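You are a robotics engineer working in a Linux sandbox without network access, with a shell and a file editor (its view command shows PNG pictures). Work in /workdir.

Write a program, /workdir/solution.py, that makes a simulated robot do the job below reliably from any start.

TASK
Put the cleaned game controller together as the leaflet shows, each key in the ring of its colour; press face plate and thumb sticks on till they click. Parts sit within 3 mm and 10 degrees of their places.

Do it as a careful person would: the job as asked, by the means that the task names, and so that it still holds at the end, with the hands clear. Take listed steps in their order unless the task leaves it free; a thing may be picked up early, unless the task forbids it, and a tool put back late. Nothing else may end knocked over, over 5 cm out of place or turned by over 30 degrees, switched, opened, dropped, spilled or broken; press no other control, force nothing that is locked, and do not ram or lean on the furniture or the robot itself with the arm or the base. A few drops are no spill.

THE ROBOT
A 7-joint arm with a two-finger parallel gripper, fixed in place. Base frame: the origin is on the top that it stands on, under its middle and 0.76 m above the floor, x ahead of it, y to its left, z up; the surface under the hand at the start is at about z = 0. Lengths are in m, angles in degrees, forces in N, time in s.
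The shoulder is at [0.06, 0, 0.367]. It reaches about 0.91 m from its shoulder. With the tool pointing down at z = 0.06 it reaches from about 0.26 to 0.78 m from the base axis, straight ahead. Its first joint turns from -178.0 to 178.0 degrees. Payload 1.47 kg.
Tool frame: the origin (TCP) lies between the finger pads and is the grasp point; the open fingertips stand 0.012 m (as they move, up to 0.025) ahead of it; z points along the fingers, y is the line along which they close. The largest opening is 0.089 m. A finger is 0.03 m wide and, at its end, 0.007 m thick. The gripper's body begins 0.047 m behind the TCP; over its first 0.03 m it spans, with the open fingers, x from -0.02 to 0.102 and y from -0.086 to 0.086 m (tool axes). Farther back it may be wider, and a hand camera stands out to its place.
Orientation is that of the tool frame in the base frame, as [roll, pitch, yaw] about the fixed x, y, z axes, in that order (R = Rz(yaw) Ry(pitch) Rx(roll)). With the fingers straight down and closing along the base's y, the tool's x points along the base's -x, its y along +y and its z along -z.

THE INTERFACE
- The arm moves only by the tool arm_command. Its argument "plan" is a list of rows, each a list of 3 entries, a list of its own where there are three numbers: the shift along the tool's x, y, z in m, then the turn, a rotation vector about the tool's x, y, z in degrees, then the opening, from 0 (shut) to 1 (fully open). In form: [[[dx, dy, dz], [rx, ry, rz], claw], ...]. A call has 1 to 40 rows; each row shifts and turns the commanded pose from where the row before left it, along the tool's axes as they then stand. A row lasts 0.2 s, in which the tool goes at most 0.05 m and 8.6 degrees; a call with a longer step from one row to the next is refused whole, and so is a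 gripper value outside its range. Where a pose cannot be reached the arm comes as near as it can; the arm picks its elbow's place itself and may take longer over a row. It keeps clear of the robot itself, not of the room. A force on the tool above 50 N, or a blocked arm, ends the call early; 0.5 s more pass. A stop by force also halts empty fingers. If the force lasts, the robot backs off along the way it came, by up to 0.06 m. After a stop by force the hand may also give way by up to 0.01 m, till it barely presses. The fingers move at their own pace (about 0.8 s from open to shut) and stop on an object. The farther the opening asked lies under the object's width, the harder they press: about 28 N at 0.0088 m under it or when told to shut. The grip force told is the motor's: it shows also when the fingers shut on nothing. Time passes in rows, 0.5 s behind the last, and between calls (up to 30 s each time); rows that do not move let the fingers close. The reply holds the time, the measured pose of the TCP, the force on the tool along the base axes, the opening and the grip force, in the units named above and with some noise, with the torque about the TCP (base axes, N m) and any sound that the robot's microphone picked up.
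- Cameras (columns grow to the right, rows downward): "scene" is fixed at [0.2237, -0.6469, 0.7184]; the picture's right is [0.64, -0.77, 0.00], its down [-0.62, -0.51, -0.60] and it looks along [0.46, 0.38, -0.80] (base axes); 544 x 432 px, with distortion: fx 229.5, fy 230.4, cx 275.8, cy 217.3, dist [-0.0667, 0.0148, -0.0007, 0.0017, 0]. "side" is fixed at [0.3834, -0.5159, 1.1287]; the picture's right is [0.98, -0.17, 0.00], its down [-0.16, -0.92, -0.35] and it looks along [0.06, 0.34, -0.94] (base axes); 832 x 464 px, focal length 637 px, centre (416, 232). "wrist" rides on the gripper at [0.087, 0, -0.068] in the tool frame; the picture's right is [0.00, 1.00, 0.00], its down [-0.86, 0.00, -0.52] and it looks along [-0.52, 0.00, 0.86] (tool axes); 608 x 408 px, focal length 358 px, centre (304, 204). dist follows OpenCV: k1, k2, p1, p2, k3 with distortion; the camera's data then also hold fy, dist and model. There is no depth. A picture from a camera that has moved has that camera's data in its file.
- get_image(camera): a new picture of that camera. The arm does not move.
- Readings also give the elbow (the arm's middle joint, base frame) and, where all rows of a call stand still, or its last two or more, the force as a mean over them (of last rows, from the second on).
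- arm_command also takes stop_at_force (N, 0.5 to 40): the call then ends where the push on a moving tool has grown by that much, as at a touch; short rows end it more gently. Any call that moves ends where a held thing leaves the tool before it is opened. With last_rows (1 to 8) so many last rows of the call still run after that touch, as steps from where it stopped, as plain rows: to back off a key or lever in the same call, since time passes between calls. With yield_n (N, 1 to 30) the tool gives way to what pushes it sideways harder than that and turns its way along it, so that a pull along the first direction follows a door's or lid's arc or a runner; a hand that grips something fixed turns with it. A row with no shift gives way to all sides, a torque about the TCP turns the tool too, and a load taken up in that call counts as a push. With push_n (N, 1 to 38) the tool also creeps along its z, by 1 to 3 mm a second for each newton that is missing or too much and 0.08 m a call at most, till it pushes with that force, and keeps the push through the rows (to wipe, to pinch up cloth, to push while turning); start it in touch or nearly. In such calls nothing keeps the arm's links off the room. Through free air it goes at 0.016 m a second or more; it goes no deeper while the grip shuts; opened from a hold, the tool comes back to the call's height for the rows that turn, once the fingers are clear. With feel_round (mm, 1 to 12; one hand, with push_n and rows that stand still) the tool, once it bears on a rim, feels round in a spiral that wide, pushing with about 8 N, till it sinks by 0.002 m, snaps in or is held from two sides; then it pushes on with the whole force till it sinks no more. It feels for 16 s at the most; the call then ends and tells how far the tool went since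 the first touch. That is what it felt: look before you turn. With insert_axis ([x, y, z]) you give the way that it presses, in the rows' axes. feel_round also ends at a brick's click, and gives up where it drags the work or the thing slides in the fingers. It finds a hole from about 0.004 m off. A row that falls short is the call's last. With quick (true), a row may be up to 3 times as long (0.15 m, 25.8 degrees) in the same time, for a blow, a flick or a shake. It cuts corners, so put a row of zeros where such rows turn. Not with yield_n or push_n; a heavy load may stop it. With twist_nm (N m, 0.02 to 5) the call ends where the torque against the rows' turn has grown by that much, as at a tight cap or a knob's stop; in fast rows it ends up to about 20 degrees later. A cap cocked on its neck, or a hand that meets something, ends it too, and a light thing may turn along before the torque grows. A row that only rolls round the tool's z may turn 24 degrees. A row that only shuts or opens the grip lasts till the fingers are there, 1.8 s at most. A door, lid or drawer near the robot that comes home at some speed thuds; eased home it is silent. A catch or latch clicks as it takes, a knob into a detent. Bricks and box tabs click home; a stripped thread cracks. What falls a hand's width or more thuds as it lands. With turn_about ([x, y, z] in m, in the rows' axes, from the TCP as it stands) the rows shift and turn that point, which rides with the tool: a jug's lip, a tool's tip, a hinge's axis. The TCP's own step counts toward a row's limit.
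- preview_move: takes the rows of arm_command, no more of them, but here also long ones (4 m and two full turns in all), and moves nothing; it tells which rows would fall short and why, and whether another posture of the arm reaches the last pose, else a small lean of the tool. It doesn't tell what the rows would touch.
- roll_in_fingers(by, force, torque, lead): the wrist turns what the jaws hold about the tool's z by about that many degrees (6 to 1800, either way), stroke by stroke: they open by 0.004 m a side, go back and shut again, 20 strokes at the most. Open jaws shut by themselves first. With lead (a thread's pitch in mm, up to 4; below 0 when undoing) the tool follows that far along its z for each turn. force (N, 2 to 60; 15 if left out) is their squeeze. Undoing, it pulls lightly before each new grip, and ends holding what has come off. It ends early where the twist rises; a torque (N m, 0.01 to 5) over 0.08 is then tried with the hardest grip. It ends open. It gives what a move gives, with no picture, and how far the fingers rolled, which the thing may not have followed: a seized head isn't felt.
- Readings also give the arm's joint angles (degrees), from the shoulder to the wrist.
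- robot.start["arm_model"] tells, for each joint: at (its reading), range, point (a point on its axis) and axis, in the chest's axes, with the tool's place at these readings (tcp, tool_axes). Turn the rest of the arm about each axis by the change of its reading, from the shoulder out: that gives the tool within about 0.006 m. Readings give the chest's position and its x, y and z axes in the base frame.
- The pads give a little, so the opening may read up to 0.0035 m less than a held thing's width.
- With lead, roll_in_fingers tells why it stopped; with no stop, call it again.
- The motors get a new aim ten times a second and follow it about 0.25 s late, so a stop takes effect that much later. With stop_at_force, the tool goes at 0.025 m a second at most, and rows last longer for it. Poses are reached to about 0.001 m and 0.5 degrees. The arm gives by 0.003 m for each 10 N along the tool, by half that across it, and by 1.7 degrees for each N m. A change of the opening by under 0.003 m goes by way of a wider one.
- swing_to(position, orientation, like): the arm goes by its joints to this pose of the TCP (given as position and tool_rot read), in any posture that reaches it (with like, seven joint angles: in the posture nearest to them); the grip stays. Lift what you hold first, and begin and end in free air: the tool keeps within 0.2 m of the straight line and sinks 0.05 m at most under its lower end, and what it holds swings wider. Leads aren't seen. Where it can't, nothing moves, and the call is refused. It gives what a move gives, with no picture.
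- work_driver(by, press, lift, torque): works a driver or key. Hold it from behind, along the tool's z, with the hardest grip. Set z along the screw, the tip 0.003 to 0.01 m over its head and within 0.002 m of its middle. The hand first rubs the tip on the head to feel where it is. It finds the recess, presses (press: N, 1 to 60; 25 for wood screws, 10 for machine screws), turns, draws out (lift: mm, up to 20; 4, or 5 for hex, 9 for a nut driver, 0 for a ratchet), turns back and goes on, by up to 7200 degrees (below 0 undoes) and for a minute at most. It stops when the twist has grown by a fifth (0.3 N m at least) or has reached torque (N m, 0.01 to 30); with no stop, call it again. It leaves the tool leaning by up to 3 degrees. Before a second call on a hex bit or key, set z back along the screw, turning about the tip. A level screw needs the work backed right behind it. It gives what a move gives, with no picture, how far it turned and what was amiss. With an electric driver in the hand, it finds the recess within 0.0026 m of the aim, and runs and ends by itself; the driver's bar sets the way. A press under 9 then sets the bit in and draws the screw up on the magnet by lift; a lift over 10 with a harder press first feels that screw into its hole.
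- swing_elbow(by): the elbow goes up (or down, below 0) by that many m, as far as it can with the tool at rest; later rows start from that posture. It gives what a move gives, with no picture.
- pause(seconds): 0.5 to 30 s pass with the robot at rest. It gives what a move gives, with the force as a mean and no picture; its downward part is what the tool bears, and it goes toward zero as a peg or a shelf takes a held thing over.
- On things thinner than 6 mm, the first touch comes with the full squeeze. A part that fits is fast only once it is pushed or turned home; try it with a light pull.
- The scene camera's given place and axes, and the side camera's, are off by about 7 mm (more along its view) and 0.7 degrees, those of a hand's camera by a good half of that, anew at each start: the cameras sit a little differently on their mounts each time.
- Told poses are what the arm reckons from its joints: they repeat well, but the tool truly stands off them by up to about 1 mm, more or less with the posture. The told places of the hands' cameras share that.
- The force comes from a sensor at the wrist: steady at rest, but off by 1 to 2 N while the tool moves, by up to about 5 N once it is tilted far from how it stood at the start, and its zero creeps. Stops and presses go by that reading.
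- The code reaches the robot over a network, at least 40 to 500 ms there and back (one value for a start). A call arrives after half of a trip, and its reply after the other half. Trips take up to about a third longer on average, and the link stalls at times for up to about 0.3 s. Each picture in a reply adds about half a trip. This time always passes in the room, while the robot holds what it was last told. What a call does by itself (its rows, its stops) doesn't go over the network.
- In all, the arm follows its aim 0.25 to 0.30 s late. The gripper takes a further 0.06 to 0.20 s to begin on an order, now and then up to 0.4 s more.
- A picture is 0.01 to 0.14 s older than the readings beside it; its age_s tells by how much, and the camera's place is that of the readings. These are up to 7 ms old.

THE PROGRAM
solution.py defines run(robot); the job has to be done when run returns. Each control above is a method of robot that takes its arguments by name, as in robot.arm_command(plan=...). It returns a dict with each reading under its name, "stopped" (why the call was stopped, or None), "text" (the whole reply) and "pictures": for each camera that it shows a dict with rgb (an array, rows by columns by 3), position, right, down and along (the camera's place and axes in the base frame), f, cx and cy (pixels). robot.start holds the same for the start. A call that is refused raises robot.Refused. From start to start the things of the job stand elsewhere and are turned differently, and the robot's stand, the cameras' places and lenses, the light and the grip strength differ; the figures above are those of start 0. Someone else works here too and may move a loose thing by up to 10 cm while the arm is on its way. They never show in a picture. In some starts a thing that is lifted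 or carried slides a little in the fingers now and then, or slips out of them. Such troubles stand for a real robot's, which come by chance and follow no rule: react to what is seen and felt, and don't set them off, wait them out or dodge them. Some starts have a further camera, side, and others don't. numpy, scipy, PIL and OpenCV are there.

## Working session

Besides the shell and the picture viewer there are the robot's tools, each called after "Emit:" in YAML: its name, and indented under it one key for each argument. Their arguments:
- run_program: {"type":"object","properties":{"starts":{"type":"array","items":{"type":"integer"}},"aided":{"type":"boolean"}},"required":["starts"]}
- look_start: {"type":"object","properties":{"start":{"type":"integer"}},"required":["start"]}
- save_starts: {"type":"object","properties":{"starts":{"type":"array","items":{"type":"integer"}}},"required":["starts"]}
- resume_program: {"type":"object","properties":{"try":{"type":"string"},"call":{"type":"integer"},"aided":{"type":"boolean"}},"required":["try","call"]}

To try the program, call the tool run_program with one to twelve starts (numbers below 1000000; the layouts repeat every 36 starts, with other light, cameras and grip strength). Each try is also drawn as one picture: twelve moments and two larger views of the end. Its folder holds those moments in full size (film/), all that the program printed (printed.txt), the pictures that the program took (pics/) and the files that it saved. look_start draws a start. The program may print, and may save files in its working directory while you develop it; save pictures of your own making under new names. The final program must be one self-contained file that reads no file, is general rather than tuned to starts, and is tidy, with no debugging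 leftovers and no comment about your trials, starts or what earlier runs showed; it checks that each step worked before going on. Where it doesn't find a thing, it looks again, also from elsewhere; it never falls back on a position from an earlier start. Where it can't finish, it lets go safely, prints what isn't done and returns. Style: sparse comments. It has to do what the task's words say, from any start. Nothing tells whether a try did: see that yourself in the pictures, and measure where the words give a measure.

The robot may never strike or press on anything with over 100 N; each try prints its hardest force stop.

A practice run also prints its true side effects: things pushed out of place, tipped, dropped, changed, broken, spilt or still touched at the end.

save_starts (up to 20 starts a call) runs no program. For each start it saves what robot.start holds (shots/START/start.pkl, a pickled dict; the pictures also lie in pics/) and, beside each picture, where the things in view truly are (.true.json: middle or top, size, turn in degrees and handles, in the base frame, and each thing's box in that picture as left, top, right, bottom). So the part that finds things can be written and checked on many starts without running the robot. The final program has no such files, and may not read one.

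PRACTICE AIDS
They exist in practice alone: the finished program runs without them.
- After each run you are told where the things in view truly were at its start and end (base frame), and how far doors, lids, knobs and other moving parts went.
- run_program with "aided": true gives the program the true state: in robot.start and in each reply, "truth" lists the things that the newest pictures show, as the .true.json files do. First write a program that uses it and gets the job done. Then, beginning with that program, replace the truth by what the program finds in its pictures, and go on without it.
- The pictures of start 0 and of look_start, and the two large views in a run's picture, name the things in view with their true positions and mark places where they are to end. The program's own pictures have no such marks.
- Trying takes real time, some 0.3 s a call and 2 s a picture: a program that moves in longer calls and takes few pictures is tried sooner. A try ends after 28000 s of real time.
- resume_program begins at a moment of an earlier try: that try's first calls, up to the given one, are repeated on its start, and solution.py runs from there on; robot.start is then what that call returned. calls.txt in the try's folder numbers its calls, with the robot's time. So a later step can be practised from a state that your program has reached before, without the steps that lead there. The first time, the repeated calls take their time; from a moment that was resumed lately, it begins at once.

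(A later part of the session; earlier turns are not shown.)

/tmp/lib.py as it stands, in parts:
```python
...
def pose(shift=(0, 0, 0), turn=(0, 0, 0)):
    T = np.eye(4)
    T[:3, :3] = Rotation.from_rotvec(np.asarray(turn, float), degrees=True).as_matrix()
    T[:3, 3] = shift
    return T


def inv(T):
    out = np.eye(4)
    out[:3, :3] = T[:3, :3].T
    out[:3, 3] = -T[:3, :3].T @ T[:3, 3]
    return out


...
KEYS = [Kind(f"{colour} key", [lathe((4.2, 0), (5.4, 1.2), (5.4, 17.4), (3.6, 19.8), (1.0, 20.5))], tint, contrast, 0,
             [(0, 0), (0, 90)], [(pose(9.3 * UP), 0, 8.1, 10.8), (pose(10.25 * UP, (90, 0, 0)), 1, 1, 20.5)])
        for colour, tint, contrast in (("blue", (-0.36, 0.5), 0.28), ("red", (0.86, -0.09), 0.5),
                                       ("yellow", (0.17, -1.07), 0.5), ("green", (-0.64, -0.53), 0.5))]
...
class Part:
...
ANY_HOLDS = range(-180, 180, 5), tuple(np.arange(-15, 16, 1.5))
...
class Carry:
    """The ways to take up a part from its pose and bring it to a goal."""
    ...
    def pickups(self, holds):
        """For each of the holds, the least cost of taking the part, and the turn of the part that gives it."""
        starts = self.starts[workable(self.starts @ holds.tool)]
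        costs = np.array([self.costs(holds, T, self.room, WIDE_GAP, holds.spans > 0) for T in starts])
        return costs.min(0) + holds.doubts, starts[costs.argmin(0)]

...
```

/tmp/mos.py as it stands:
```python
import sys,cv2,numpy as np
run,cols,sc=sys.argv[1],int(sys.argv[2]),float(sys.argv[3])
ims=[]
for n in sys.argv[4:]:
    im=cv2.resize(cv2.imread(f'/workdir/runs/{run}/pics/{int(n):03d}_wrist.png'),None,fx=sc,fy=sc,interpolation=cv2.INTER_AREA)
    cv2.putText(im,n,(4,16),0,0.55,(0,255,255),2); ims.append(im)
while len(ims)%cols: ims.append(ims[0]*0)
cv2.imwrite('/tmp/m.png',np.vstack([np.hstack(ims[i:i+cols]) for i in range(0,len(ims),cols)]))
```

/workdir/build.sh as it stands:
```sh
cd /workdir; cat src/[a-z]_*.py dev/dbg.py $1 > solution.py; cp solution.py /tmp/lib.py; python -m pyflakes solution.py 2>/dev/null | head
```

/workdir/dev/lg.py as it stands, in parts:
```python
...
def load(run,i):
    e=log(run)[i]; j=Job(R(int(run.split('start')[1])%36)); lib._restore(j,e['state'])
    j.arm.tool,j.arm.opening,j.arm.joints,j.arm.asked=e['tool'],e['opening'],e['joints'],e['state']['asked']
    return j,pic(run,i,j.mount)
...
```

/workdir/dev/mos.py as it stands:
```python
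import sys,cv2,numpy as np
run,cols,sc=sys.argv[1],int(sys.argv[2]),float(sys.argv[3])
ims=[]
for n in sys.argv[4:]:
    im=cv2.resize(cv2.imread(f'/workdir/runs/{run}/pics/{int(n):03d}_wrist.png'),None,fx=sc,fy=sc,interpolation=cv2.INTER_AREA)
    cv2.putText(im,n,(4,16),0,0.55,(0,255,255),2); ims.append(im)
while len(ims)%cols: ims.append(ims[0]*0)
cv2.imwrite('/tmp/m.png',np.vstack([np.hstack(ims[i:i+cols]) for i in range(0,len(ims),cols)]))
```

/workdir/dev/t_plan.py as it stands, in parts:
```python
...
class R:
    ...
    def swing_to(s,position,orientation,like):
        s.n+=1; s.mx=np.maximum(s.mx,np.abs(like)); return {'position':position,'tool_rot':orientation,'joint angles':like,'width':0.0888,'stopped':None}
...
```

```bash
cd /workdir && cut -c1-190 runs/060_start354/notes.txt | sed -n 1,90p
```

```text
  24 p6 rings [1.2 1.2 1.2 1.6]
  30 p8 plate [-234.2  53.1  5.6] 0.18 0.96 True
  76 p14 found battery [259.8 -84.6  6.0] 0.27 0.80
  76 p14 hold [-2.0 0.0 28.0] 0.00 35.80 6.06 10.38
  89 p15 hover [-0.0 -0.3 -0.4] 0.86
  95 p15 gripped 36.00 [ 0.1 0.3 -1.5]
 100 p16 in hand [ 0.0 0.0 4.0 -2.9] 0.89
 100 p16 shell [-0.4 0.2 0.1 0.0] 0.94
 106 p16 down [-0.1 -0.1] 5.25 8.50
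 115 p17 shell [ 0.2 0.7 0.0 -0.1] 0.98
 115 p17 sits battery [ 0.1 -0.4 1.3] 0.90 0.01
 119 p18 shell [-0.8 0.1 -0.2 -0.0] 0.95
 119 p18 sits battery [ 0.1 -0.5 1.1] 0.90 0.01
 127 p20 found motor [251.6 -1.8  6.1] 0.04 0.68
 127 p20 restage motor 0.04 0.00 [ 0.0 0.0 23.3] 5.45 [ 0.0 -68.0  6.5] 14.35 14.35
 155 p21 hover [ 0.2 -0.4 0.0] 0.57
 162 p21 gripped 16.10 [1.8 1.2 0.4]
 186 p23 found motor [ 0.0 -69.2  6.2] 0.05 0.53
 186 p23 hold [ 0.0 0.0 26.3] 0.00 16 2.32 25.89
 197 p24 hover [0.1 1.0 0.0] 0.65
 203 p24 gripped 16.10 [ 0.6 -0.1 -0.7]
 208 p25 in hand [ 0.3 0.3 0.3 -1.0] 0.78
 208 p25 shell [-0.6 0.4 0.2 -0.1] 0.96
 213 p25 down [-0.6 0.3] 9.96 12.50
 222 p26 shell [ 0.1 -0.3 0.1 -0.0] 0.93
 222 p26 sits motor [ 0.3 -0.3 -0.0] 0.83 0.05
 225 p27 shell [-0.5 0.4 0.1 -0.1] 0.95
 225 p27 sits motor [-0.0 -0.2 -0.1] 0.65 0.07
 231 p29 found motor [ 31.4 -152.2  0.4] 0.04 0.43
 231 p29 hold [ 0.0 0.0 26.3] 0.00 16 2.32 25.89
 241 p30 hover [-0.6 0.4 0.0] 0.47
 247 p30 gripped 16.10 [ 0.5 0.8 -0.6]
 253 p31 in hand [-0.1 -0.1 0.4 -0.3] 0.86
 253 p31 shell [ 0.0 0.6 0.0 -0.1] 0.90
 258 p31 down [-0.5 0.3] 10.49 12.50
 266 p32 shell [ 0.0 -0.1 0.2 -0.0] 0.94
 266 p32 sits motor [-0.4 0.1 0.0] 0.83 0.06
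 270 p33 shell [ 0.1 0.4 0.2 -0.1] 0.91
 270 p33 sits motor [-0.3 0.0 -0.0] 0.79 0.04
 278 p35 found cross key [325.4 -79.2  3.7] 0.09 0.62
 278 p35 hold [ 0.0 0.0 22.7] 0.00 25 13.68 4.84
 290 p36 hover [-0.5 -1.2 -0.4] 0.68
 297 p36 gripped 25.60 [ 0.8 -0.2 -0.3]
 304 p37 in hand [-0.1 -0.1 2.1 1.5] 0.78
 304 p37 shell [-0.2 0.5 0.2 0.0] 0.95
 310 p37 down [0.2 0.4] 12.28 14.10
 318 p38 shell [-0.5 1.5 0.1 0.0] 1.00
 318 p38 sits cross key [-0.2 0.2 0.4] 0.49 0.05
 320 p39 shell [-1.2 1.2 -0.2 -0.0] 0.94
 320 p39 sits cross key [-0.1 -0.4 0.4] 0.48 0.00
 327 p41 found blue key [206.0 81.5 10.4] 0.04 0.53
 327 p41 hold [ 6.0 0.0 22.2] 0.00 10.80 8.10 9.81
 335 p42 hover [0.1 0.3 0.0] 0.69
 341 p42 gripped 10.80 [-0.4 -0.2 -0.5]
 352 p43 in hand [ 0.1 0.1 0.5 -2.5] 1.00
 352 p43 shell [-0.5 1.1 0.1 -0.0] 0.91
 357 p43 down [-0.3 0.2] 15.87 14.20
 360 p43 circled [0.2 0.3] 11.38
 369 p44 shell [-0.7 1.2 0.2 0.2] 0.96
 369 p44 sits blue key [0.4 0.1 0.0] 0.75 0.04
 372 p45 shell [-0.8 1.5 -0.0 0.1] 0.92
 372 p45 sits blue key [ 0.5 -0.1 -0.1] 0.61 0.04
 377 p47 found red key [ 141.8 -131.0  4.2] 0.02 0.68
 377 p47 hold [-0.0 0.0 23.2] 0.00 10.80 7.09 8.48
 385 p48 hover [ 0.1 -0.0 -0.0] 0.83
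 391 p48 gripped 10.80 [ 0.5 -0.6 -0.9]
 396 p49 in hand [-0.3 -0.3 0.4 -1.9] 1.00
 396 p49 shell [-1.1 1.3 -0.2 0.1] 0.93
 402 p49 down [-0.5 0.2] 12.27 14.20
 411 p50 shell [-0.5 1.3 0.3 0.2] 0.90
 411 p50 sits red key [ 0.7 -0.5 0.0] 0.60 0.00
 415 p51 shell [-0.7 1.3 0.0 0.1] 0.91
 415 p51 sits red key [ 0.2 -0.6 0.0] 0.72 0.00
 423 p53 found yellow key [206.5 55.8 10.3] 0.06 0.89
 423 p53 hold [10.5 0.0 23.2] 0.00 10.80 7.09 13.01
 433 p54 hover [ 0.4 -0.0 0.0] 0.86
 439 p54 gripped 11.20 [-0.7 -0.4 -0.4]
 449 p55 in hand [-0.1 -0.1 0.6 -1.3] 0.75
 449 p55 shell [-0.6 1.4 -0.1 0.1] 0.94
 455 p55 down [ 0.4 -0.3] 12.11 14.20
 463 p56 shell [-0.4 1.4 0.1 0.1] 0.99
 463 p56 sits yellow key [ 0.4 -0.2 0.0] 0.72 0.02
 466 p57 shell [-1.1 1.0 0.1 0.2] 0.93
 466 p57 sits yellow key [ 0.3 -0.0 0.1] 0.77 0.03
 475 p59 found green key [253.6 60.1 10.2] 0.02 0.56
 475 p59 hold [-10.8  0.0 27.2] -16.00 10.80 3.13 50.26
 490 p60 hover [0.2 0.5 0.0] 0.71
 496 p60 gripped 10.80 [ 1.0 -0.4 -0.1]
 505 p61 in hand [-0.3 -0.3 -0.1 -1.5] 0.90
 505 p61 shell [-0.9 0.8 0.2 0.1] 0.93
```

```bash
cd /workdir && cut -c1-190 runs/060_start354/notes.txt | sed -n '91,200p' | grep -v "shell \|sits"; awk '$1>120 && $1<190' runs/060_start354/moves.txt | cut -c1-170; awk '$1>474 && $1<506' runs/060_start354/moves.txt | cut -c1-170; cd dev; python lg.py 3 0.8 060_start354:19,20,21,22,59,60
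```

```text
 509 p61 down [0.1 0.6] 16.08 14.20
 512 p61 circled [-0.1 -1.4] 12.06
 532 p65 plate [-235.3  53.2  5.6] 0.17 0.98 True
 532 p65 found face plate [-235.3  53.2  5.6] 0.17 0.98
 532 p65 hold [ -0.0 -13.5 18.3] 0.00 58.20 11.63 5.22
 537 p66 hover [ 0.7 -1.0 -0.1] 0.84
 543 p66 gripped 58.80 [-0.0 0.1 -0.8]
 553 p67 in hand [-0.3 -0.2 0.5 -0.2 -0.1 -0.1] 0.91
 561 p67 down [0.0 0.2] 19.01 24.50
 580 p71 found thumb stick [ 204.2 -163.2  5.8] 0.01 0.75
 580 p71 hold [ 2.0 0.0 27.4] 0.00 18.80 7.20 8.70
 589 p72 hover [0.7 0.3 0.0] 0.83
 596 p72 gripped 18.70 [ 0.3 -0.0 -1.2]
 602 p73 in hand [-0.2 -0.2 0.8 0.4] 0.86
 608 p73 down [-0.5 -0.3] 23.84 27.50
 611 p73 push 7 66.60 None [-3.0 0.1 8.1]
 614 p73 push 11 62.20 snap [-3.0 -0.7 10.1]
 616 p73 on 62.20 [-3.0 -0.7 10.1]
 635 p77 found thumb stick [215.0 -3.5 13.1] 0.07 0.81
 635 p77 hold [ 0.0 0.0 27.4] 0.00 18.80 7.20 8.44
 642 p78 hover [-0.0 0.6 -0.0] 0.79
 649 p78 gripped 18.70 [-0.7 0.2 -0.8]
 655 p79 in hand [0.3 0.3 0.6 1.5] 0.96
 661 p79 down [ 0.3 -0.4] 25.20 27.50
 663 p79 push 7 68.80 None [-2.3 0.6 6.7]
 666 p79 push 11 63.80 snap [-2.0 1.1 9.4]
 669 p79 on 63.70 [-4.0 0.1 12.5]
 120.7 [114.7  29.3  93. ] t10 w88.8 F[ 0.1 -0.2 -0.2]   q[-9.4, 26.6, -2.1, 126.9, -24.5, 19.1, 106.7]
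 122.3 [222.8   2.2 102.3] t25 w88.8 F[ 0.2 -0.1 -0.4]   q[-17.6, 34.4, -2.4, 114.0, -50.3, 16.9, 82.2]
 124.4 [222.4   2.7 212.1] t25 w88.8 F[ 0.5 -0.2 -0.3]   q[-16.9, 20.2, -0.6, 116.2, -33.7, 27.6, 65.4]
 126.6 [245.5 -17.1  96.1] t-5 w88.8 F[ 0.1 -0.1 -0.1]   q[-24.5, 40.9, 1.2, 98.6, 4.5, 37.2, 127.8]
 144.6 [245.7 -17.   96.5] t-5 w26.4 F[ 0.1 -0.1 -0.3]   q[-24.6, 41.0, 1.2, 98.1, 4.5, 37.8, 127.6]
 146.2 [245.8 -17.2 116.4] t-5 w26.4 F[ 0.3 -0.1 -0.4]   q[-24.4, 38.7, 0.9, 98.3, 4.7, 40.0, 127.6]
 152.9 [ 247.5 -102.2   80.1] t-10 w26.4 F[ 0.1 -0.1 -0.2]   q[-31.5, 37.0, 1.0, 111.7, -5.7, 21.8, -165.7]
 154.9 [247.4  -4.1  69.7] t-10 w26.4 F[ 0.2 -0.2 -0.3]   q[-19.9, 42.8, -1.3, 102.8, -5.3, 24.9, -156.4]
 160.0 [248.5  -0.5  29.4] t-10 w26.4 F[ 0.  -0.1 -0.2]   q[-19.8, 48.7, -1.3, 100.4, -6.0, 21.6, -155.4]
 161.8 [ 2.484e+02 -2.000e-01  2.940e+01] t-10 w16.1 F[ 0.4 -0.4  0.3]   q[-19.5, 48.8, -1.5, 100.2, -6.1, 21.8, -155.2]
 164.0 [ 2.483e+02 -2.000e-01  7.650e+01] t-10 w16.1 F[ 0.4 -0.2 -0.2]   q[-20.1, 42.3, -0.7, 102.2, -6.4, 26.2, -155.3]
 168.8 [  3.5 -69.8  75.9] t-10 w16.1 F[-0.1 -0.3 -0.2]   q[-15.2, 15.7, -2.4, 145.6, 21.1, 25.6, 37.7]
 174.0 [  2.7 -69.9  29.7] t-10 w16.1 F[ 0.2 -0.2  0.1]  stopped in row 22: the force on the tool changed b q[-17.5, 25.1, 0.8, 143.2, 26.0, 19.1, 33.4]
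 175.6 [  2.6 -70.   29.6] t-10 w21.1 F[ 0.  -0.3  0. ]   q[-17.5, 25.1, 0.8, 143.2, 26.0, 19.1, 33.4]
 177.8 [  2.8 -69.4  69.6] t-10 w21.1 F[ 0.   0.  -0.4]   q[-15.1, 17.1, -2.3, 145.0, 22.0, 25.3, 37.3]
 179.4 [  4.8 -78.6  69.1] t3 w21.1 F[-0.3 -0.  -0.1]   q[-8.9, 15.6, -6.9, 149.3, -7.5, 17.6, 67.6]
 180.9 [-16.3 -59.1  69.9] t10 w21.1 F[0. 0. 0.]   q[-1.2, 14.0, -12.9, 154.1, -37.3, 9.3, 98.2]
 182.9 [-16.5 -59.2  70. ] t10 w88.8 F[ 0.1  0.1 -0.2]   q[-1.3, 14.0, -12.8, 154.1, -37.1, 9.3, 98.0]
 185.0 [ -5.4 -61.9  68. ] t3 w88.8 F[-0.1 -0.1  0.1]   q[-7.6, 15.0, -6.0, 152.5, -8.1, 11.0, 90.1]
 186.5 [ -3.  -61.6  64.4] t-5 w88.8 F[ 0.  -0.1 -0.2]   q[-14.6, 16.2, 1.3, 150.8, 21.4, 12.7, 81.1]
 475.3 [219.5  41.1  92.6] t-20 w88.8 F[ 0.4 -0.1 -0.5]   q[-3.3, 38.1, -11.2, 113.2, 31.2, 10.6, 154.5]
 479.6 [219.5  41.1  92.5] t-20 w20.8 F[ 0.6  0.3 -0.3]   q[-3.2, 38.1, -11.2, 113.1, 31.1, 10.6, 154.4]
 482.0 [219.  -58.4 102.4] t-20 w20.8 F[ 0.5  0.2 -0.1]   q[-6.0, 32.6, -16.3, 120.2, 52.1, 12.5, 127.0]
 485.5 [228.1 -45.2  90.1] t15 w20.8 F[ 0.4  0.3 -0.1]   q[-15.2, 34.7, -8.3, 117.1, 15.4, 13.6, -5.7]
 489.1 [235.7 -39.5  81.3] t-16 w20.8 F[ 0.4  0.4 -0.3]   q[-25.2, 37.0, 0.6, 113.5, -23.1, 15.8, -136.8]
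 490.4 [235.4  60.7  70.9] t-16 w20.8 F[0.6 0.  0.2]   q[-15.3, 44.4, 0.4, 101.0, -22.9, 22.5, -128.4]
 494.7 [236.8  60.1  33.6] t-16 w20.8 F[ 0.4  0.4 -0.1]   q[-14.7, 49.7, -0.7, 98.9, -23.9, 19.3, -126.9]
 496.5 [236.6  61.4  33.3] t-16 w10.8 F[ 0.4  0.3 -0.2]   q[-14.6, 49.7, -0.7, 98.8, -23.9, 19.4, -126.8]
 498.7 [235.8  60.4  78.8] t-16 w10.8 F[ 0.3  0.4 -0.3]   q[-16.1, 43.4, 1.3, 101.2, -23.2, 23.5, -128.4]
 501.7 [145.4  28.5  78.1] t7 w10.8 F[ 0.4  0.1 -0.2]   q[-18.1, 32.6, 3.3, 118.9, 7.7, 22.9, -30.0]
 504.7 [ 52.6 -10.4  79.1] t-16 w10.8 F[0.4 0.1 0. ]   q[-18.9, 21.7, 4.1, 136.6, 38.7, 22.2, 68.7]Traceback (most recent call last):
  File "/workdir/dev/lg.py", line 5, in <module>
    from mos import mosaic
  File "/tmp/mos.py", line 2, in <module>
    run,cols,sc=sys.argv[1],int(sys.argv[2]),float(sys.argv[3])
                            ~~~^^^^^^^^^^^^^
ValueError: invalid literal for int() with base 10: '0.8'
```

View /tmp/m.png

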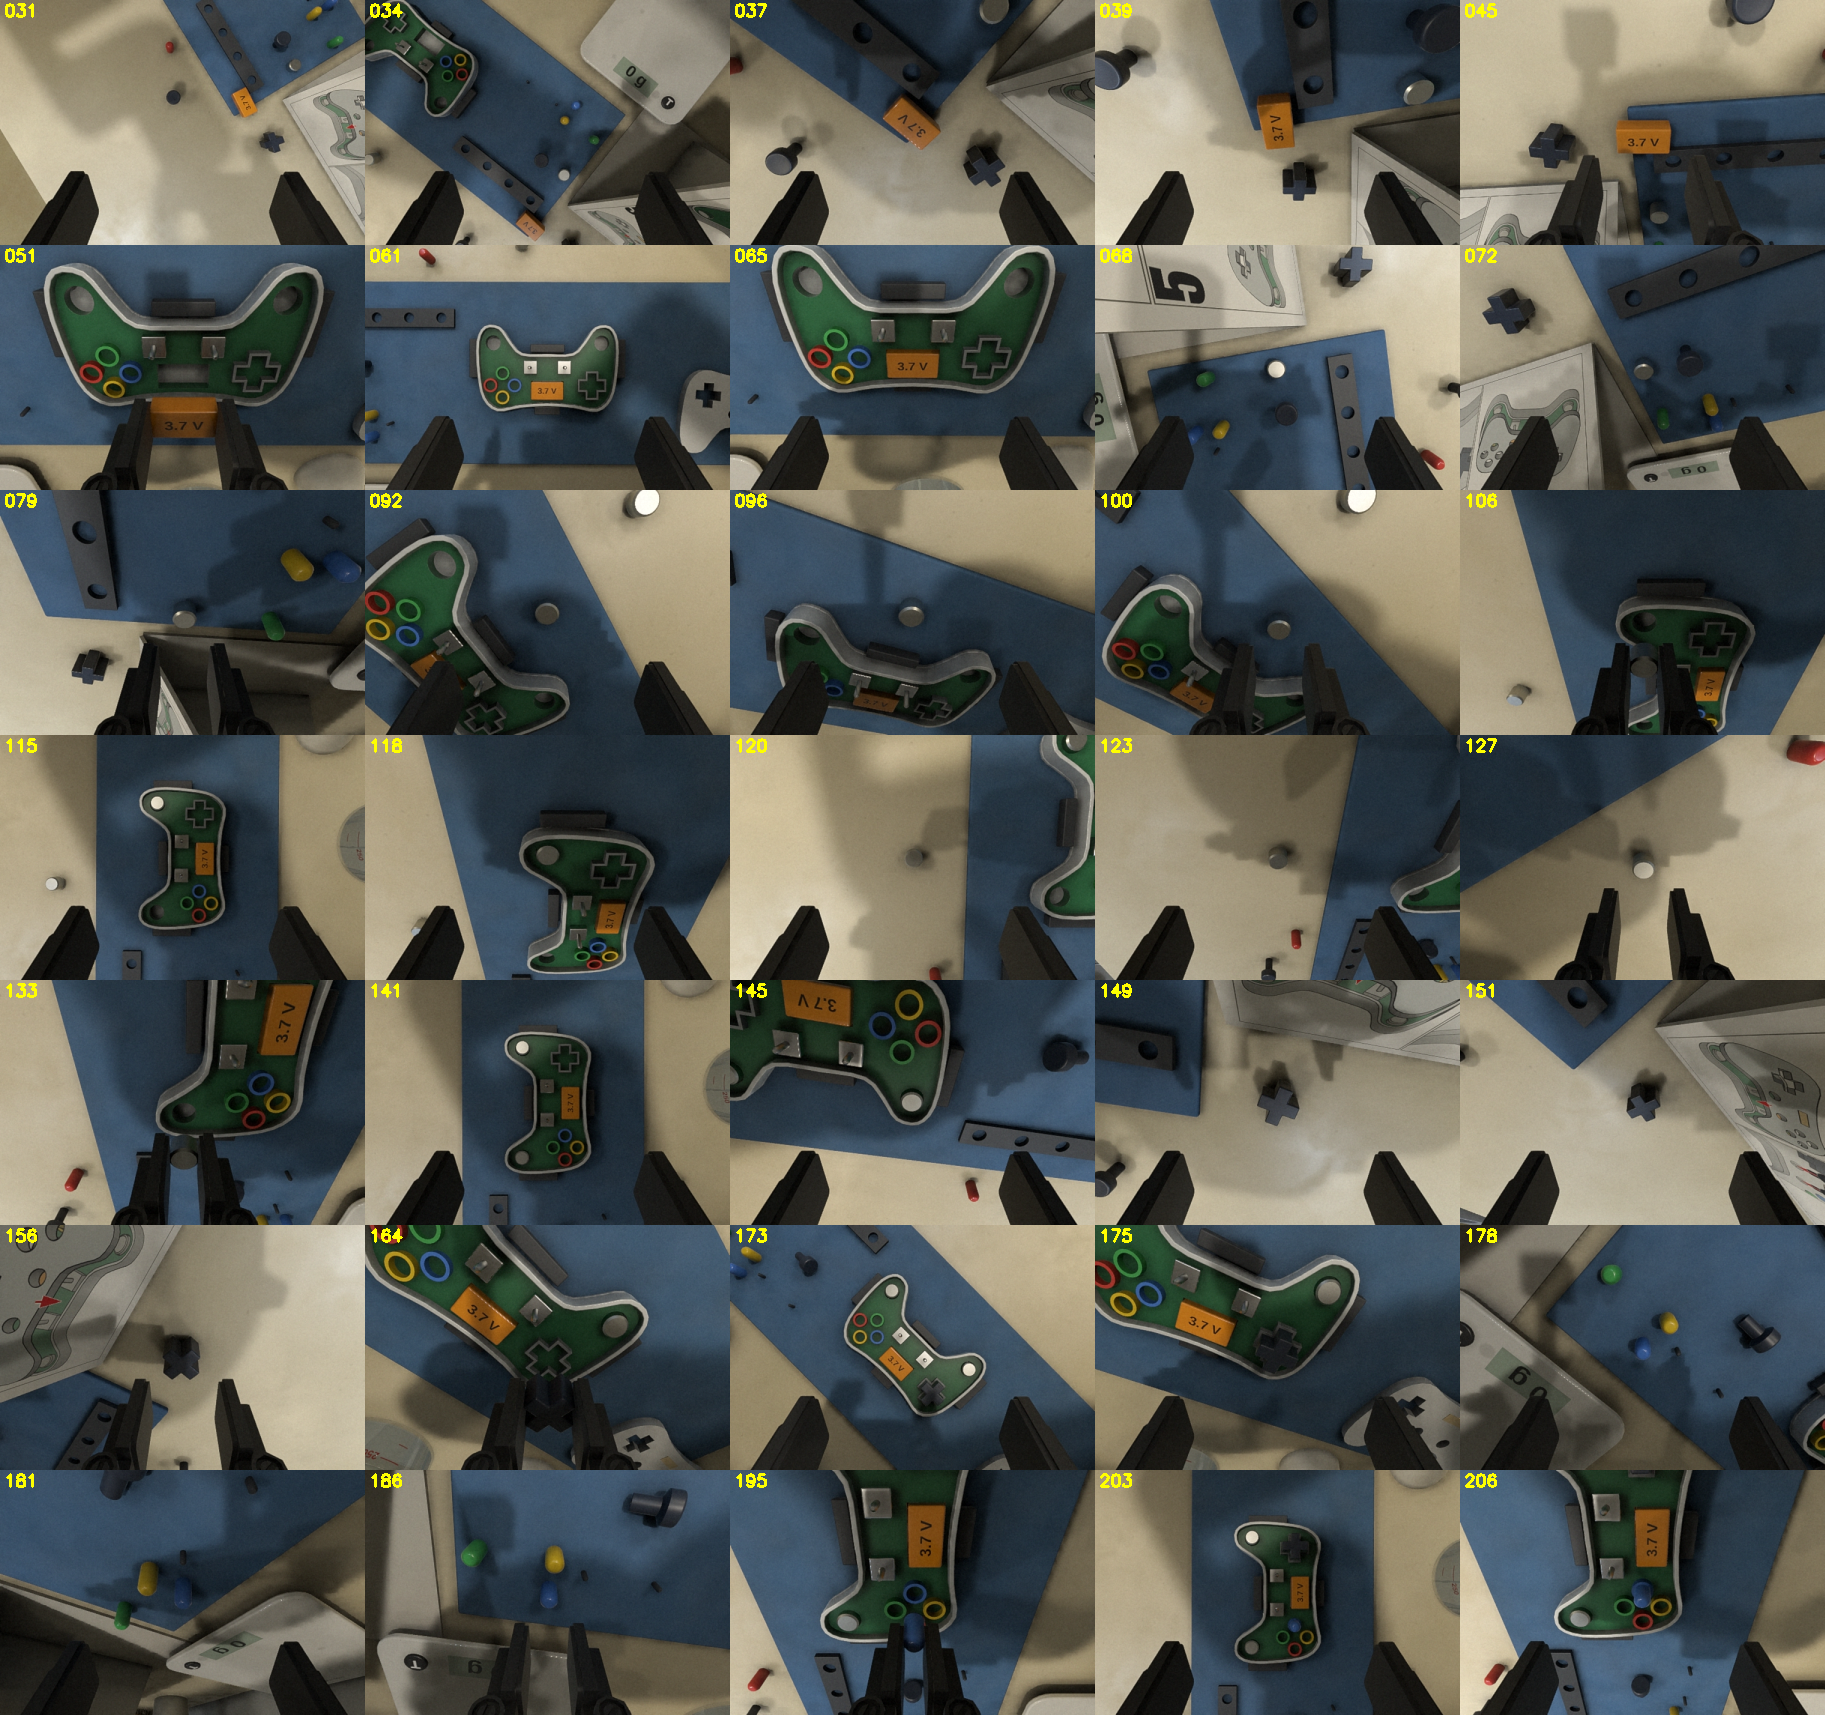

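```bash
cd /workdir && mv dev/mos.py dev/picmos.py && rm /tmp/mos.py && cat > dev/mos.py <<'E'
import cv2,numpy as np
def mosaic(ims,cols,path,sc,labels=None):
    out=[]
    for k,im in enumerate(ims):
        im=cv2.resize(np.ascontiguousarray(im),None,fx=sc,fy=sc,interpolation=cv2.INTER_AREA)
        if labels: cv2.putText(im,str(labels[k]),(4,16),0,0.5,(0,255,255),1)
        out.append(im)
    h,w=max(i.shape[0] for i in out),max(i.shape[1] for i in out)
    out=[np.pad(i,((0,h-i.shape[0]),(0,w-i.shape[1]),(0,0))) for i in out]
    while len(out)%cols: out.append(out[0]*0)
    cv2.imwrite(path,np.vstack([np.hstack(out[i:i+cols]) for i in range(0,len(out),cols)]))
E
cat > solution.py <<'E'
def run(robot):
    s = robot.start
    print(s["position"], s["tool_rot"], s["joint angles"], s["width"], s["text"][:300])
    for cam in ("side", "scene"):
        r = robot.get_image(camera=cam)
        print([(t.get("name"), t.get("middle")) for t in r.get("truth", []) if "stick" in str(t.get("name")) or "green" in str(t.get("name"))])
E
```

```text
(no output)
```

Emit:
resume_program:
  try: "059_start354"
  call: 59
  aided: true

```text
start 354: the program ran to its end; ended at 153 s after 2 calls; force stops 0; side effects: none; picture: runs/061_start354/film.png
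truly, at the start (base frame, m): rumble motor middle [0.37, -0.176, 0.007], turned -14.0 degrees; rumble motor middle [0.632, -0.226, 0.013], turned 127.0 degrees; orange battery middle [0.579, -0.291, 0.013], turned 131.0 degrees; yellow push key middle [0.641, -0.153, 0.016], turned 50.0 degrees; red push key middle [0.463, -0.24, 0.01], turned -76.0 degrees; green push key middle [0.677, -0.184, 0.016], turned 52.0 degrees; blue push key middle [0.658, -0.135, 0.016], turned 130.0 degrees; cross key middle [0.629, -0.333, 0.01], turned 33.0 degrees; face plate middle [0.327, 0.157, 0.011], turned 131.0 degrees; thumb stick middle [0.605, -0.201, 0.018], turned -21.0 degrees; thumb stick middle [0.485, -0.307, 0.012], turned -100.0 degrees; controller shell middle [0.455, -0.047, 0.022], turned -45.0 degrees; blue work mat middle [0.46, -0.042, 0.008], turned -45.0 degrees
truly, at the end (base frame, m): rumble motor middle [0.37, -0.176, 0.007], turned -14.0 degrees; rumble motor middle [0.632, -0.226, 0.013], turned 127.0 degrees; orange battery middle [0.473, -0.029, 0.017], turned 135.0 degrees; yellow push key middle [0.641, -0.153, 0.016], turned 50.0 degrees; red push key middle [0.463, -0.24, 0.01], turned -76.0 degrees; green push key middle [0.677, -0.184, 0.016], turned 52.0 degrees; blue push key middle [0.658, -0.135, 0.016], turned 130.0 degrees; cross key middle [0.629, -0.333, 0.01], turned 33.0 degrees; face plate middle [0.327, 0.157, 0.011], turned 131.0 degrees; thumb stick middle [0.605, -0.201, 0.018], turned -21.0 degrees; thumb stick middle [0.485, -0.307, 0.012], turned -100.0 degrees; kitchen scale tare button middle [0.781, -0.146, 0.019], slid to -0.0 (shut 0.0, open 0.002); controller leaflet middle [0.848, -0.354, 0.133], turned -45.0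 degrees; controller shell middle [0.455, -0.047, 0.022], turned -45.0 degrees; blue work mat middle [0.46, -0.042, 0.008], turned -45.0 degrees; kitchen scale middle [0.803, -0.046, 0.009], turned -45.0 degrees
truly, parts that move: right bench drawer slides from 0 (shut) to 310 (open) mm: 0 at the start, 0 to 0 on the way, 0 at the end; kitchen scale tare button slides from 0 (shut) to 2 (open) mm: -0 at the start, -0 to -0 on the way, -0 at the end
[0.6159, -0.2329, 0.1225] [-180.0, 5.1, -154.8] [-24.5, 38.5, 0.9, 98.8, 5.3, 39.4, 127.0] 0.0264 time: 152.2
position: [0.6159, -0.2329, 0.1225]
tool_rot: [-180.0, 5.1, -154.8]
contact_force: [-0.1, 0.1, -0.2]
moment: [0.0, -0.02, 0.0]
width: 0.0264
grip_force: 0.0
joint angles: [-24.5, 38.5, 0.9, 98.8, 5.3, 39.4, 127.0]
elbow: [0.2639, -0.092, 0.5641]
chest position: [-0.0001, 0.0002, 0.3669]

[('green push key', None), ('thumb stick', None), ('thumb stick', None)]
[('green push key', None), ('thumb stick', None), ('thumb stick', None)]
```

Emit:
resume_program:
  try: "059_start354"
  call: 60
  aided: true

```text
start 354: the program ran to its end; ended at 160 s after 2 calls; force stops 0; side effects: none; picture: runs/062_start354/film.png
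truly, at the start (base frame, m): rumble motor middle [0.37, -0.176, 0.007], turned -14.0 degrees; rumble motor middle [0.632, -0.226, 0.013], turned 127.0 degrees; orange battery middle [0.579, -0.291, 0.013], turned 131.0 degrees; yellow push key middle [0.641, -0.153, 0.016], turned 50.0 degrees; red push key middle [0.463, -0.24, 0.01], turned -76.0 degrees; green push key middle [0.677, -0.184, 0.016], turned 52.0 degrees; blue push key middle [0.658, -0.135, 0.016], turned 130.0 degrees; cross key middle [0.629, -0.333, 0.01], turned 33.0 degrees; face plate middle [0.327, 0.157, 0.011], turned 131.0 degrees; thumb stick middle [0.605, -0.201, 0.018], turned -21.0 degrees; thumb stick middle [0.485, -0.307, 0.012], turned -100.0 degrees; controller shell middle [0.455, -0.047, 0.022], turned -45.0 degrees; blue work mat middle [0.46, -0.042, 0.008], turned -45.0 degrees
truly, at the end (base frame, m): rumble motor middle [0.37, -0.176, 0.007], turned -14.0 degrees; rumble motor middle [0.632, -0.226, 0.013], turned 127.0 degrees; orange battery middle [0.473, -0.029, 0.017], turned 135.0 degrees; yellow push key middle [0.641, -0.153, 0.016], turned 50.0 degrees; red push key middle [0.463, -0.24, 0.01], turned -76.0 degrees; blue push key middle [0.658, -0.135, 0.016], turned 130.0 degrees; cross key middle [0.629, -0.333, 0.01], turned 33.0 degrees; face plate middle [0.327, 0.157, 0.011], turned 131.0 degrees; thumb stick middle [0.605, -0.201, 0.018], turned -21.0 degrees; thumb stick middle [0.485, -0.307, 0.012], turned -100.0 degrees; right bench drawer middle [0.557, -0.419, -0.127], slid to 0.0 (shut 0.0, open 0.31); blue work mat middle [0.46, -0.042, 0.008], turned -45.0 degrees; controller shell middle [0.455, -0.047, 0.022], turned -45.0 degrees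; controller leaflet middle [0.848, -0.354, 0.133], turned -45.0 degrees; kitchen scale middle [0.803, -0.046, 0.009], turned -45.0 degrees; measuring jug middle [0.622, 0.127, 0.073], turned -35.0 degrees
truly, parts that move: kitchen scale tare button slides from 0 (shut) to 2 (open) mm: -0 at the start, -0 to -0 on the way, -0 at the end; right bench drawer slides from 0 (shut) to 310 (open) mm: 0 at the start, 0 to 0 on the way, 0 at the end
[0.5582, -0.2944, 0.0863] [179.8, 9.8, 139.6] [-28.2, 37.1, -2.1, 111.7, -0.8, 21.6, -168.6] 0.0264 time: 159.0
position: [0.5582, -0.2944, 0.0863]
tool_rot: [179.8, 9.8, 139.6]
contact_force: [-0.1, -0.3, -0.2]
moment: [0.04, -0.01, 0.0]
width: 0.0264
grip_force: 0.0
joint angles: [-28.2, 37.1, -2.1, 111.7, -0.8, 21.6, -168.6]
elbow: [0.2519, -0.105, 0.5691]
chest position: [-0.0001, 0.0002, 0.36
[('green push key', None), ('thumb stick', None), ('thumb stick', None)]
[('green push key', None), ('thumb stick', None), ('thumb stick', None)]
```

Emit:
resume_program:
  try: "059_start354"
  call: 61
  aided: true

```text
start 354: the program ran to its end; ended at 161 s after 2 calls; force stops 0; side effects: none; picture: runs/063_start354/film.png
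truly, at the start (base frame, m): rumble motor middle [0.37, -0.176, 0.007], turned -14.0 degrees; rumble motor middle [0.632, -0.226, 0.013], turned 127.0 degrees; orange battery middle [0.579, -0.291, 0.013], turned 131.0 degrees; yellow push key middle [0.641, -0.153, 0.016], turned 50.0 degrees; red push key middle [0.463, -0.24, 0.01], turned -76.0 degrees; green push key middle [0.677, -0.184, 0.016], turned 52.0 degrees; blue push key middle [0.658, -0.135, 0.016], turned 130.0 degrees; cross key middle [0.629, -0.333, 0.01], turned 33.0 degrees; face plate middle [0.327, 0.157, 0.011], turned 131.0 degrees; thumb stick middle [0.605, -0.201, 0.018], turned -21.0 degrees; thumb stick middle [0.485, -0.307, 0.012], turned -100.0 degrees; controller shell middle [0.455, -0.047, 0.022], turned -45.0 degrees; blue work mat middle [0.46, -0.042, 0.008], turned -45.0 degrees
truly, at the end (base frame, m): rumble motor middle [0.37, -0.176, 0.007], turned -14.0 degrees; rumble motor middle [0.632, -0.226, 0.013], turned 127.0 degrees; orange battery middle [0.473, -0.029, 0.017], turned 135.0 degrees; yellow push key middle [0.641, -0.153, 0.016], turned 50.0 degrees; red push key middle [0.463, -0.24, 0.01], turned -76.0 degrees; green push key middle [0.677, -0.184, 0.016], turned 52.0 degrees; blue push key middle [0.658, -0.135, 0.016], turned 130.0 degrees; cross key middle [0.629, -0.333, 0.01], turned 33.0 degrees; face plate middle [0.327, 0.157, 0.011], turned 131.0 degrees; thumb stick middle [0.581, -0.147, 0.014], turned 20.0 degrees; thumb stick middle [0.485, -0.307, 0.012], turned -100.0 degrees; kitchen scale tare button middle [0.781, -0.146, 0.019], slid to -0.0 (shut 0.0, open 0.002); controller leaflet middle [0.848, -0.354, 0.133], turned -45.0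 degrees; blue work mat middle [0.46, -0.042, 0.008], turned -45.0 degrees; controller shell middle [0.455, -0.047, 0.022], turned -45.0 degrees; kitchen scale middle [0.803, -0.046, 0.009], turned -45.0 degrees
truly, parts that move: kitchen scale tare button slides from 0 (shut) to 2 (open) mm: -0 at the start, -0 to -0 on the way, -0 at the end; right bench drawer slides from 0 (shut) to 310 (open) mm: 0 at the start, 0 to 0 on the way, 0 at the end
[0.6287, -0.2237, 0.0765] [-179.8, 10.1, 139.8] [-19.4, 42.9, -1.6, 102.6, -5.8, 25.1, -155.2] 0.0264 time: 160.4
position: [0.6287, -0.2237, 0.0765]
tool_rot: [-179.8, 10.1, 139.8]
contact_force: [-0.1, -0.4, -0.3]
moment: [0.07, -0.06, 0.01]
width: 0.0264
grip_force: 0.0
joint angles: [-19.4, 42.9, -1.6, 102.6, -5.8, 25.1, -155.2]
elbow: [0.2839, -0.081, 0.5461]
chest position: [-0.0001, 0.0002, 0
[('green push key', None), ('thumb stick', None), ('thumb stick', None)]
[('green push key', None), ('thumb stick', None), ('thumb stick', None)]
```

```bash
cd /workdir && cat > solution.py <<'E'
def run(robot):
    robot.arm_command(plan=[[[0, 0, -0.04], [0, 0, 0], 0.297]])
    r = robot.swing_to(position=[0.6287, -0.2237, 0.1165], orientation=[-179.8, 10.1, 139.8], like=[-19.4, 38.9, -1.6, 102.6, -5.8, 28.1, -155.2])
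    print(r["position"])
    r = robot.get_image(camera="side")
    print([t for t in r.get("truth", []) if "stick" in str(t.get("name"))])
E
```

```text
(no output)
```

Emit:
resume_program:
  try: "059_start354"
  call: 60
  aided: true

```text
start 354: the program ran to its end; ended at 162 s after 3 calls; force stops 0; side effects: none; picture: runs/064_start354/film.png
truly, at the start (base frame, m): rumble motor middle [0.37, -0.176, 0.007], turned -14.0 degrees; rumble motor middle [0.632, -0.226, 0.013], turned 127.0 degrees; orange battery middle [0.579, -0.291, 0.013], turned 131.0 degrees; yellow push key middle [0.641, -0.153, 0.016], turned 50.0 degrees; red push key middle [0.463, -0.24, 0.01], turned -76.0 degrees; green push key middle [0.677, -0.184, 0.016], turned 52.0 degrees; blue push key middle [0.658, -0.135, 0.016], turned 130.0 degrees; cross key middle [0.629, -0.333, 0.01], turned 33.0 degrees; face plate middle [0.327, 0.157, 0.011], turned 131.0 degrees; thumb stick middle [0.605, -0.201, 0.018], turned -21.0 degrees; thumb stick middle [0.485, -0.307, 0.012], turned -100.0 degrees; controller shell middle [0.455, -0.047, 0.022], turned -45.0 degrees; blue work mat middle [0.46, -0.042, 0.008], turned -45.0 degrees
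truly, at the end (base frame, m): rumble motor middle [0.37, -0.176, 0.007], turned -14.0 degrees; rumble motor middle [0.632, -0.226, 0.013], turned 127.0 degrees; orange battery middle [0.473, -0.029, 0.017], turned 135.0 degrees; yellow push key middle [0.641, -0.153, 0.016], turned 50.0 degrees; red push key middle [0.463, -0.24, 0.01], turned -76.0 degrees; green push key middle [0.677, -0.184, 0.016], turned 52.0 degrees; blue push key middle [0.658, -0.135, 0.016], turned 130.0 degrees; cross key middle [0.629, -0.333, 0.01], turned 33.0 degrees; face plate middle [0.327, 0.157, 0.011], turned 131.0 degrees; thumb stick middle [0.605, -0.201, 0.018], turned -21.0 degrees; thumb stick middle [0.485, -0.307, 0.012], turned -100.0 degrees; kitchen scale tare button middle [0.781, -0.146, 0.019], slid to -0.0 (shut 0.0, open 0.002); controller leaflet middle [0.848, -0.354, 0.133], turned -45.0 degrees; controller shell middle [0.455, -0.047, 0.022], turned -45.0 degrees; blue work mat middle [0.46, -0.042, 0.008], turned -45.0 degrees; kitchen scale middle [0.803, -0.046, 0.009], turned -45.0 degrees
truly, parts that move: kitchen scale tare button slides from 0 (shut) to 2 (open) mm: -0 at the start, -0 to -0 on the way, -0 at the end; right bench drawer slides from 0 (shut) to 310 (open) mm: 0 at the start, 0 to 0 on the way, 0 at the end
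[0.6289, -0.223, 0.1159]
[{'name': 'thumb stick', 'centre': [0.605, -0.201, 0.018], 'size': [0.019, 0.019, 0.025], 'yaw': -21.0, 'tilt': 0, 'foot_top_z': [0.006, 0.031]}, {'name': 'thumb stick', 'centre': [0.485, -0.307, 0.012], 'size': [0.019, 0.019, 0.025], 'yaw': -100.0, 'tilt': 0, 'foot_top_z': [0.0, 0.025]}]
```

```bash
cd /workdir && cat > solution.py <<'E'
def run(robot):
    r = robot.swing_to(position=[0.6287, -0.2237, 0.0765], orientation=[-179.8, 10.1, 139.8], like=[-19.4, 42.9, -1.6, 102.6, -5.8, 25.1, -155.2])
    print(r["text"][:600])
    for k in range(3):
        r = robot.get_image(camera="side")
        print([t for t in r.get("truth", []) if "stick" in str(t.get("name"))][:1])
E
```

```text
(no output)
```

Emit:
resume_program:
  try: "059_start354"
  call: 60
  aided: true

```text
start 354: the program ran to its end; ended at 162 s after 4 calls; force stops 0; side effects: none; picture: runs/065_start354/film.png
truly, at the start (base frame, m): rumble motor middle [0.37, -0.176, 0.007], turned -14.0 degrees; rumble motor middle [0.632, -0.226, 0.013], turned 127.0 degrees; orange battery middle [0.579, -0.291, 0.013], turned 131.0 degrees; yellow push key middle [0.641, -0.153, 0.016], turned 50.0 degrees; red push key middle [0.463, -0.24, 0.01], turned -76.0 degrees; green push key middle [0.677, -0.184, 0.016], turned 52.0 degrees; blue push key middle [0.658, -0.135, 0.016], turned 130.0 degrees; cross key middle [0.629, -0.333, 0.01], turned 33.0 degrees; face plate middle [0.327, 0.157, 0.011], turned 131.0 degrees; thumb stick middle [0.605, -0.201, 0.018], turned -21.0 degrees; thumb stick middle [0.485, -0.307, 0.012], turned -100.0 degrees; controller shell middle [0.455, -0.047, 0.022], turned -45.0 degrees; blue work mat middle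 [0.46, -0.042, 0.008], turned -45.0 degrees
truly, at the end (base frame, m): rumble motor middle [0.37, -0.176, 0.007], turned -14.0 degrees; rumble motor middle [0.632, -0.226, 0.013], turned 127.0 degrees; orange battery middle [0.473, -0.029, 0.017], turned 135.0 degrees; yellow push key middle [0.641, -0.153, 0.016], turned 50.0 degrees; red push key middle [0.463, -0.24, 0.01], turned -76.0 degrees; green push key middle [0.677, -0.184, 0.016], turned 52.0 degrees; blue push key middle [0.658, -0.135, 0.016], turned 130.0 degrees; cross key middle [0.629, -0.333, 0.01], turned 33.0 degrees; face plate middle [0.327, 0.157, 0.011], turned 131.0 degrees; thumb stick middle [0.581, -0.147, 0.014], turned 20.0 degrees; thumb stick middle [0.485, -0.307, 0.012], turned -100.0 degrees; kitchen scale tare button middle [0.781, -0.146, 0.019], slid to -0.0 (shut 0.0, open 0.002); controller leaflet middle [0.848, -0.354, 0.133], turned -45.0 degrees; blue work mat middle [0.46, -0.042, 0.008], turned -45.0 degrees; controller shell middle [0.455, -0.047, 0.022], turned -45.0 degrees; kitchen scale middle [0.803, -0.046, 0.009], turned -45.0 degrees
truly, parts that move: kitchen scale tare button slides from 0 (shut) to 2 (open) mm: -0 at the start, -0 to -0 on the way, -0 at the end; right bench drawer slides from 0 (shut) to 310 (open) mm: 0 at the start, 0 to 0 on the way, 0 at the end
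time: 161.0
position: [0.6276, -0.2241, 0.0762]
tool_rot: [-179.7, 10.2, 139.9]
contact_force: [0.0, -0.1, 0.0]
moment: [0.02, -0.02, 0.01]
width: 0.0264
grip_force: 0.0
joint angles: [-19.4, 42.8, -1.7, 102.9, -6.0, 24.9, -155.1]
elbow: [0.2838, -0.08, 0.546]
chest position: [-0.0001, 0.0002, 0.3669]
chest axes: [[1.0, 0.0, 0.0], [0.0, 1.0, 0.0], [0.0, 0.0, 1.0]]
[{'name': 'thumb stick', 'centre': [0.581, -0.147, 0.014], 'size': [0.019, 0.019, 0.025], 'yaw': 20.0, 'tilt': 74, 'foot_top_z': [-0.002, 0.029]}]
[{'name': 'thumb stick', 'centre': [0.581, -0.147, 0.014], 'size': [0.019, 0.019, 0.025], 'yaw': 20.0, 'tilt': 74, 'foot_top_z': [-0.002, 0.029]}]
[{'name': 'thumb stick', 'centre': [0.581, -0.147, 0.014], 'size': [0.019, 0.019, 0.025], 'yaw': 20.0, 'tilt': 74, 'foot_top_z': [-0.002, 0.029]}]
```

```bash
cd /workdir && sh build.sh && cd dev && cat > t_corner.py <<'E'
from lg import *
import itertools
j,p=load('060_start354',57)
j.loose=[q for q in j.loose if q.kind is not KEYS[3]]
kind=KEYS[3]
def at(x,y,yaw,z=0,rest=1): return j.bench@pose((x,y,z),(0,0,yaw))@kind.rests[rest]
for x,y,yaw,z in [(266,112,90,0),(266,112,-90,0),(266,112,0,0),(266,60,90,0),(266,60,0,0),(277,60,90,-6),(277,124,0,-6),(230,126,0,-6),(300,-45,0,-6),(270,90,45,0)]:
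    part=Part(kind,at(x,y,yaw,z),1,True); j.loose.append(part)
    room=j.room(part); t=time.time()
    c=Carry(j.arm,kind,part.pose,ANY_HOLDS,room)
    best=sorted(((c.pickups(h)[0].min(),k) for k,h in enumerate(c.families)))[:3]
    out=[]
    for cost,k in best:
        h=c.families[k]; cs,src=c.pickups(h); i=cs.argmin(); T=inv(j.bench)@src[i]@h.tool@pose(h.shifts[i])
        out.append((round(cost,1) if np.isfinite(cost) else None,h.width,np.round(T[:3,2],2).tolist()))
    print((x,y,yaw),out,round(time.time()-t,1)); j.loose.remove(part)
E
python t_corner.py; python lg.py 2 1 060_start354:59,60 ; python picmos.py 059_start354 2 1.3 390 395 398 400
```

```text
(266, 112, 90) [(None, 10.8, [0.0, 0.57, -0.82]), (None, 10.8, [0.0, 0.5, -0.87]), (None, 10.8, [0.0, 0.42, -0.91])] 10.2
(266, 112, -90) [(None, 10.8, [0.0, -0.57, -0.82]), (None, 10.8, [0.0, -0.5, -0.87]), (None, 10.8, [0.0, -0.42, -0.91])] 9.5
(266, 112, 0) [(None, 10.8, [0.57, 0.0, -0.82]), (None, 10.8, [0.5, 0.0, -0.87]), (None, 10.8, [0.42, 0.0, -0.91])] 9.8
(266, 60, 90) [(None, 10.8, [0.0, 0.57, -0.82]), (None, 10.8, [0.0, 0.5, -0.87]), (None, 10.8, [0.0, 0.42, -0.91])] 9.2
(266, 60, 0) [(np.float64(57.9), 10.8, [0.87, -0.0, -0.5]), (np.float64(67.5), 10.8, [0.82, -0.0, -0.57]), (np.float64(69.7), 10.8, [0.91, -0.0, -0.42])] 8.9
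(277, 60, 90) [(None, 10.8, [0.0, 0.57, -0.82]), (None, 10.8, [0.0, 0.5, -0.87]), (None, 10.8, [0.0, 0.42, -0.91])] 10.3
(277, 124, 0) [(None, 10.8, [0.57, 0.0, -0.82]), (None, 10.8, [0.5, 0.0, -0.87]), (None, 10.8, [0.42, 0.0, -0.91])] 11.6
(230, 126, 0) [(None, 10.8, [0.57, 0.0, -0.82]), (None, 10.8, [0.5, 0.0, -0.87]), (None, 10.8, [0.42, 0.0, -0.91])] 9.8
(300, -45, 0) [(np.float64(54.2), 20.5, [-0.0, 0.87, -0.5]), (np.float64(54.2), 20.5, [-0.0, 0.87, -0.5]), (np.float64(54.5), 20.5, [-0.0, 0.87, -0.5])] 6.7
(270, 90, 45) [(None, 10.8, [0.41, 0.41, -0.82]), (None, 10.8, [0.35, 0.35, -0.87]), (None, 10.8, [0.3, 0.3, -0.91])] 8.5
```

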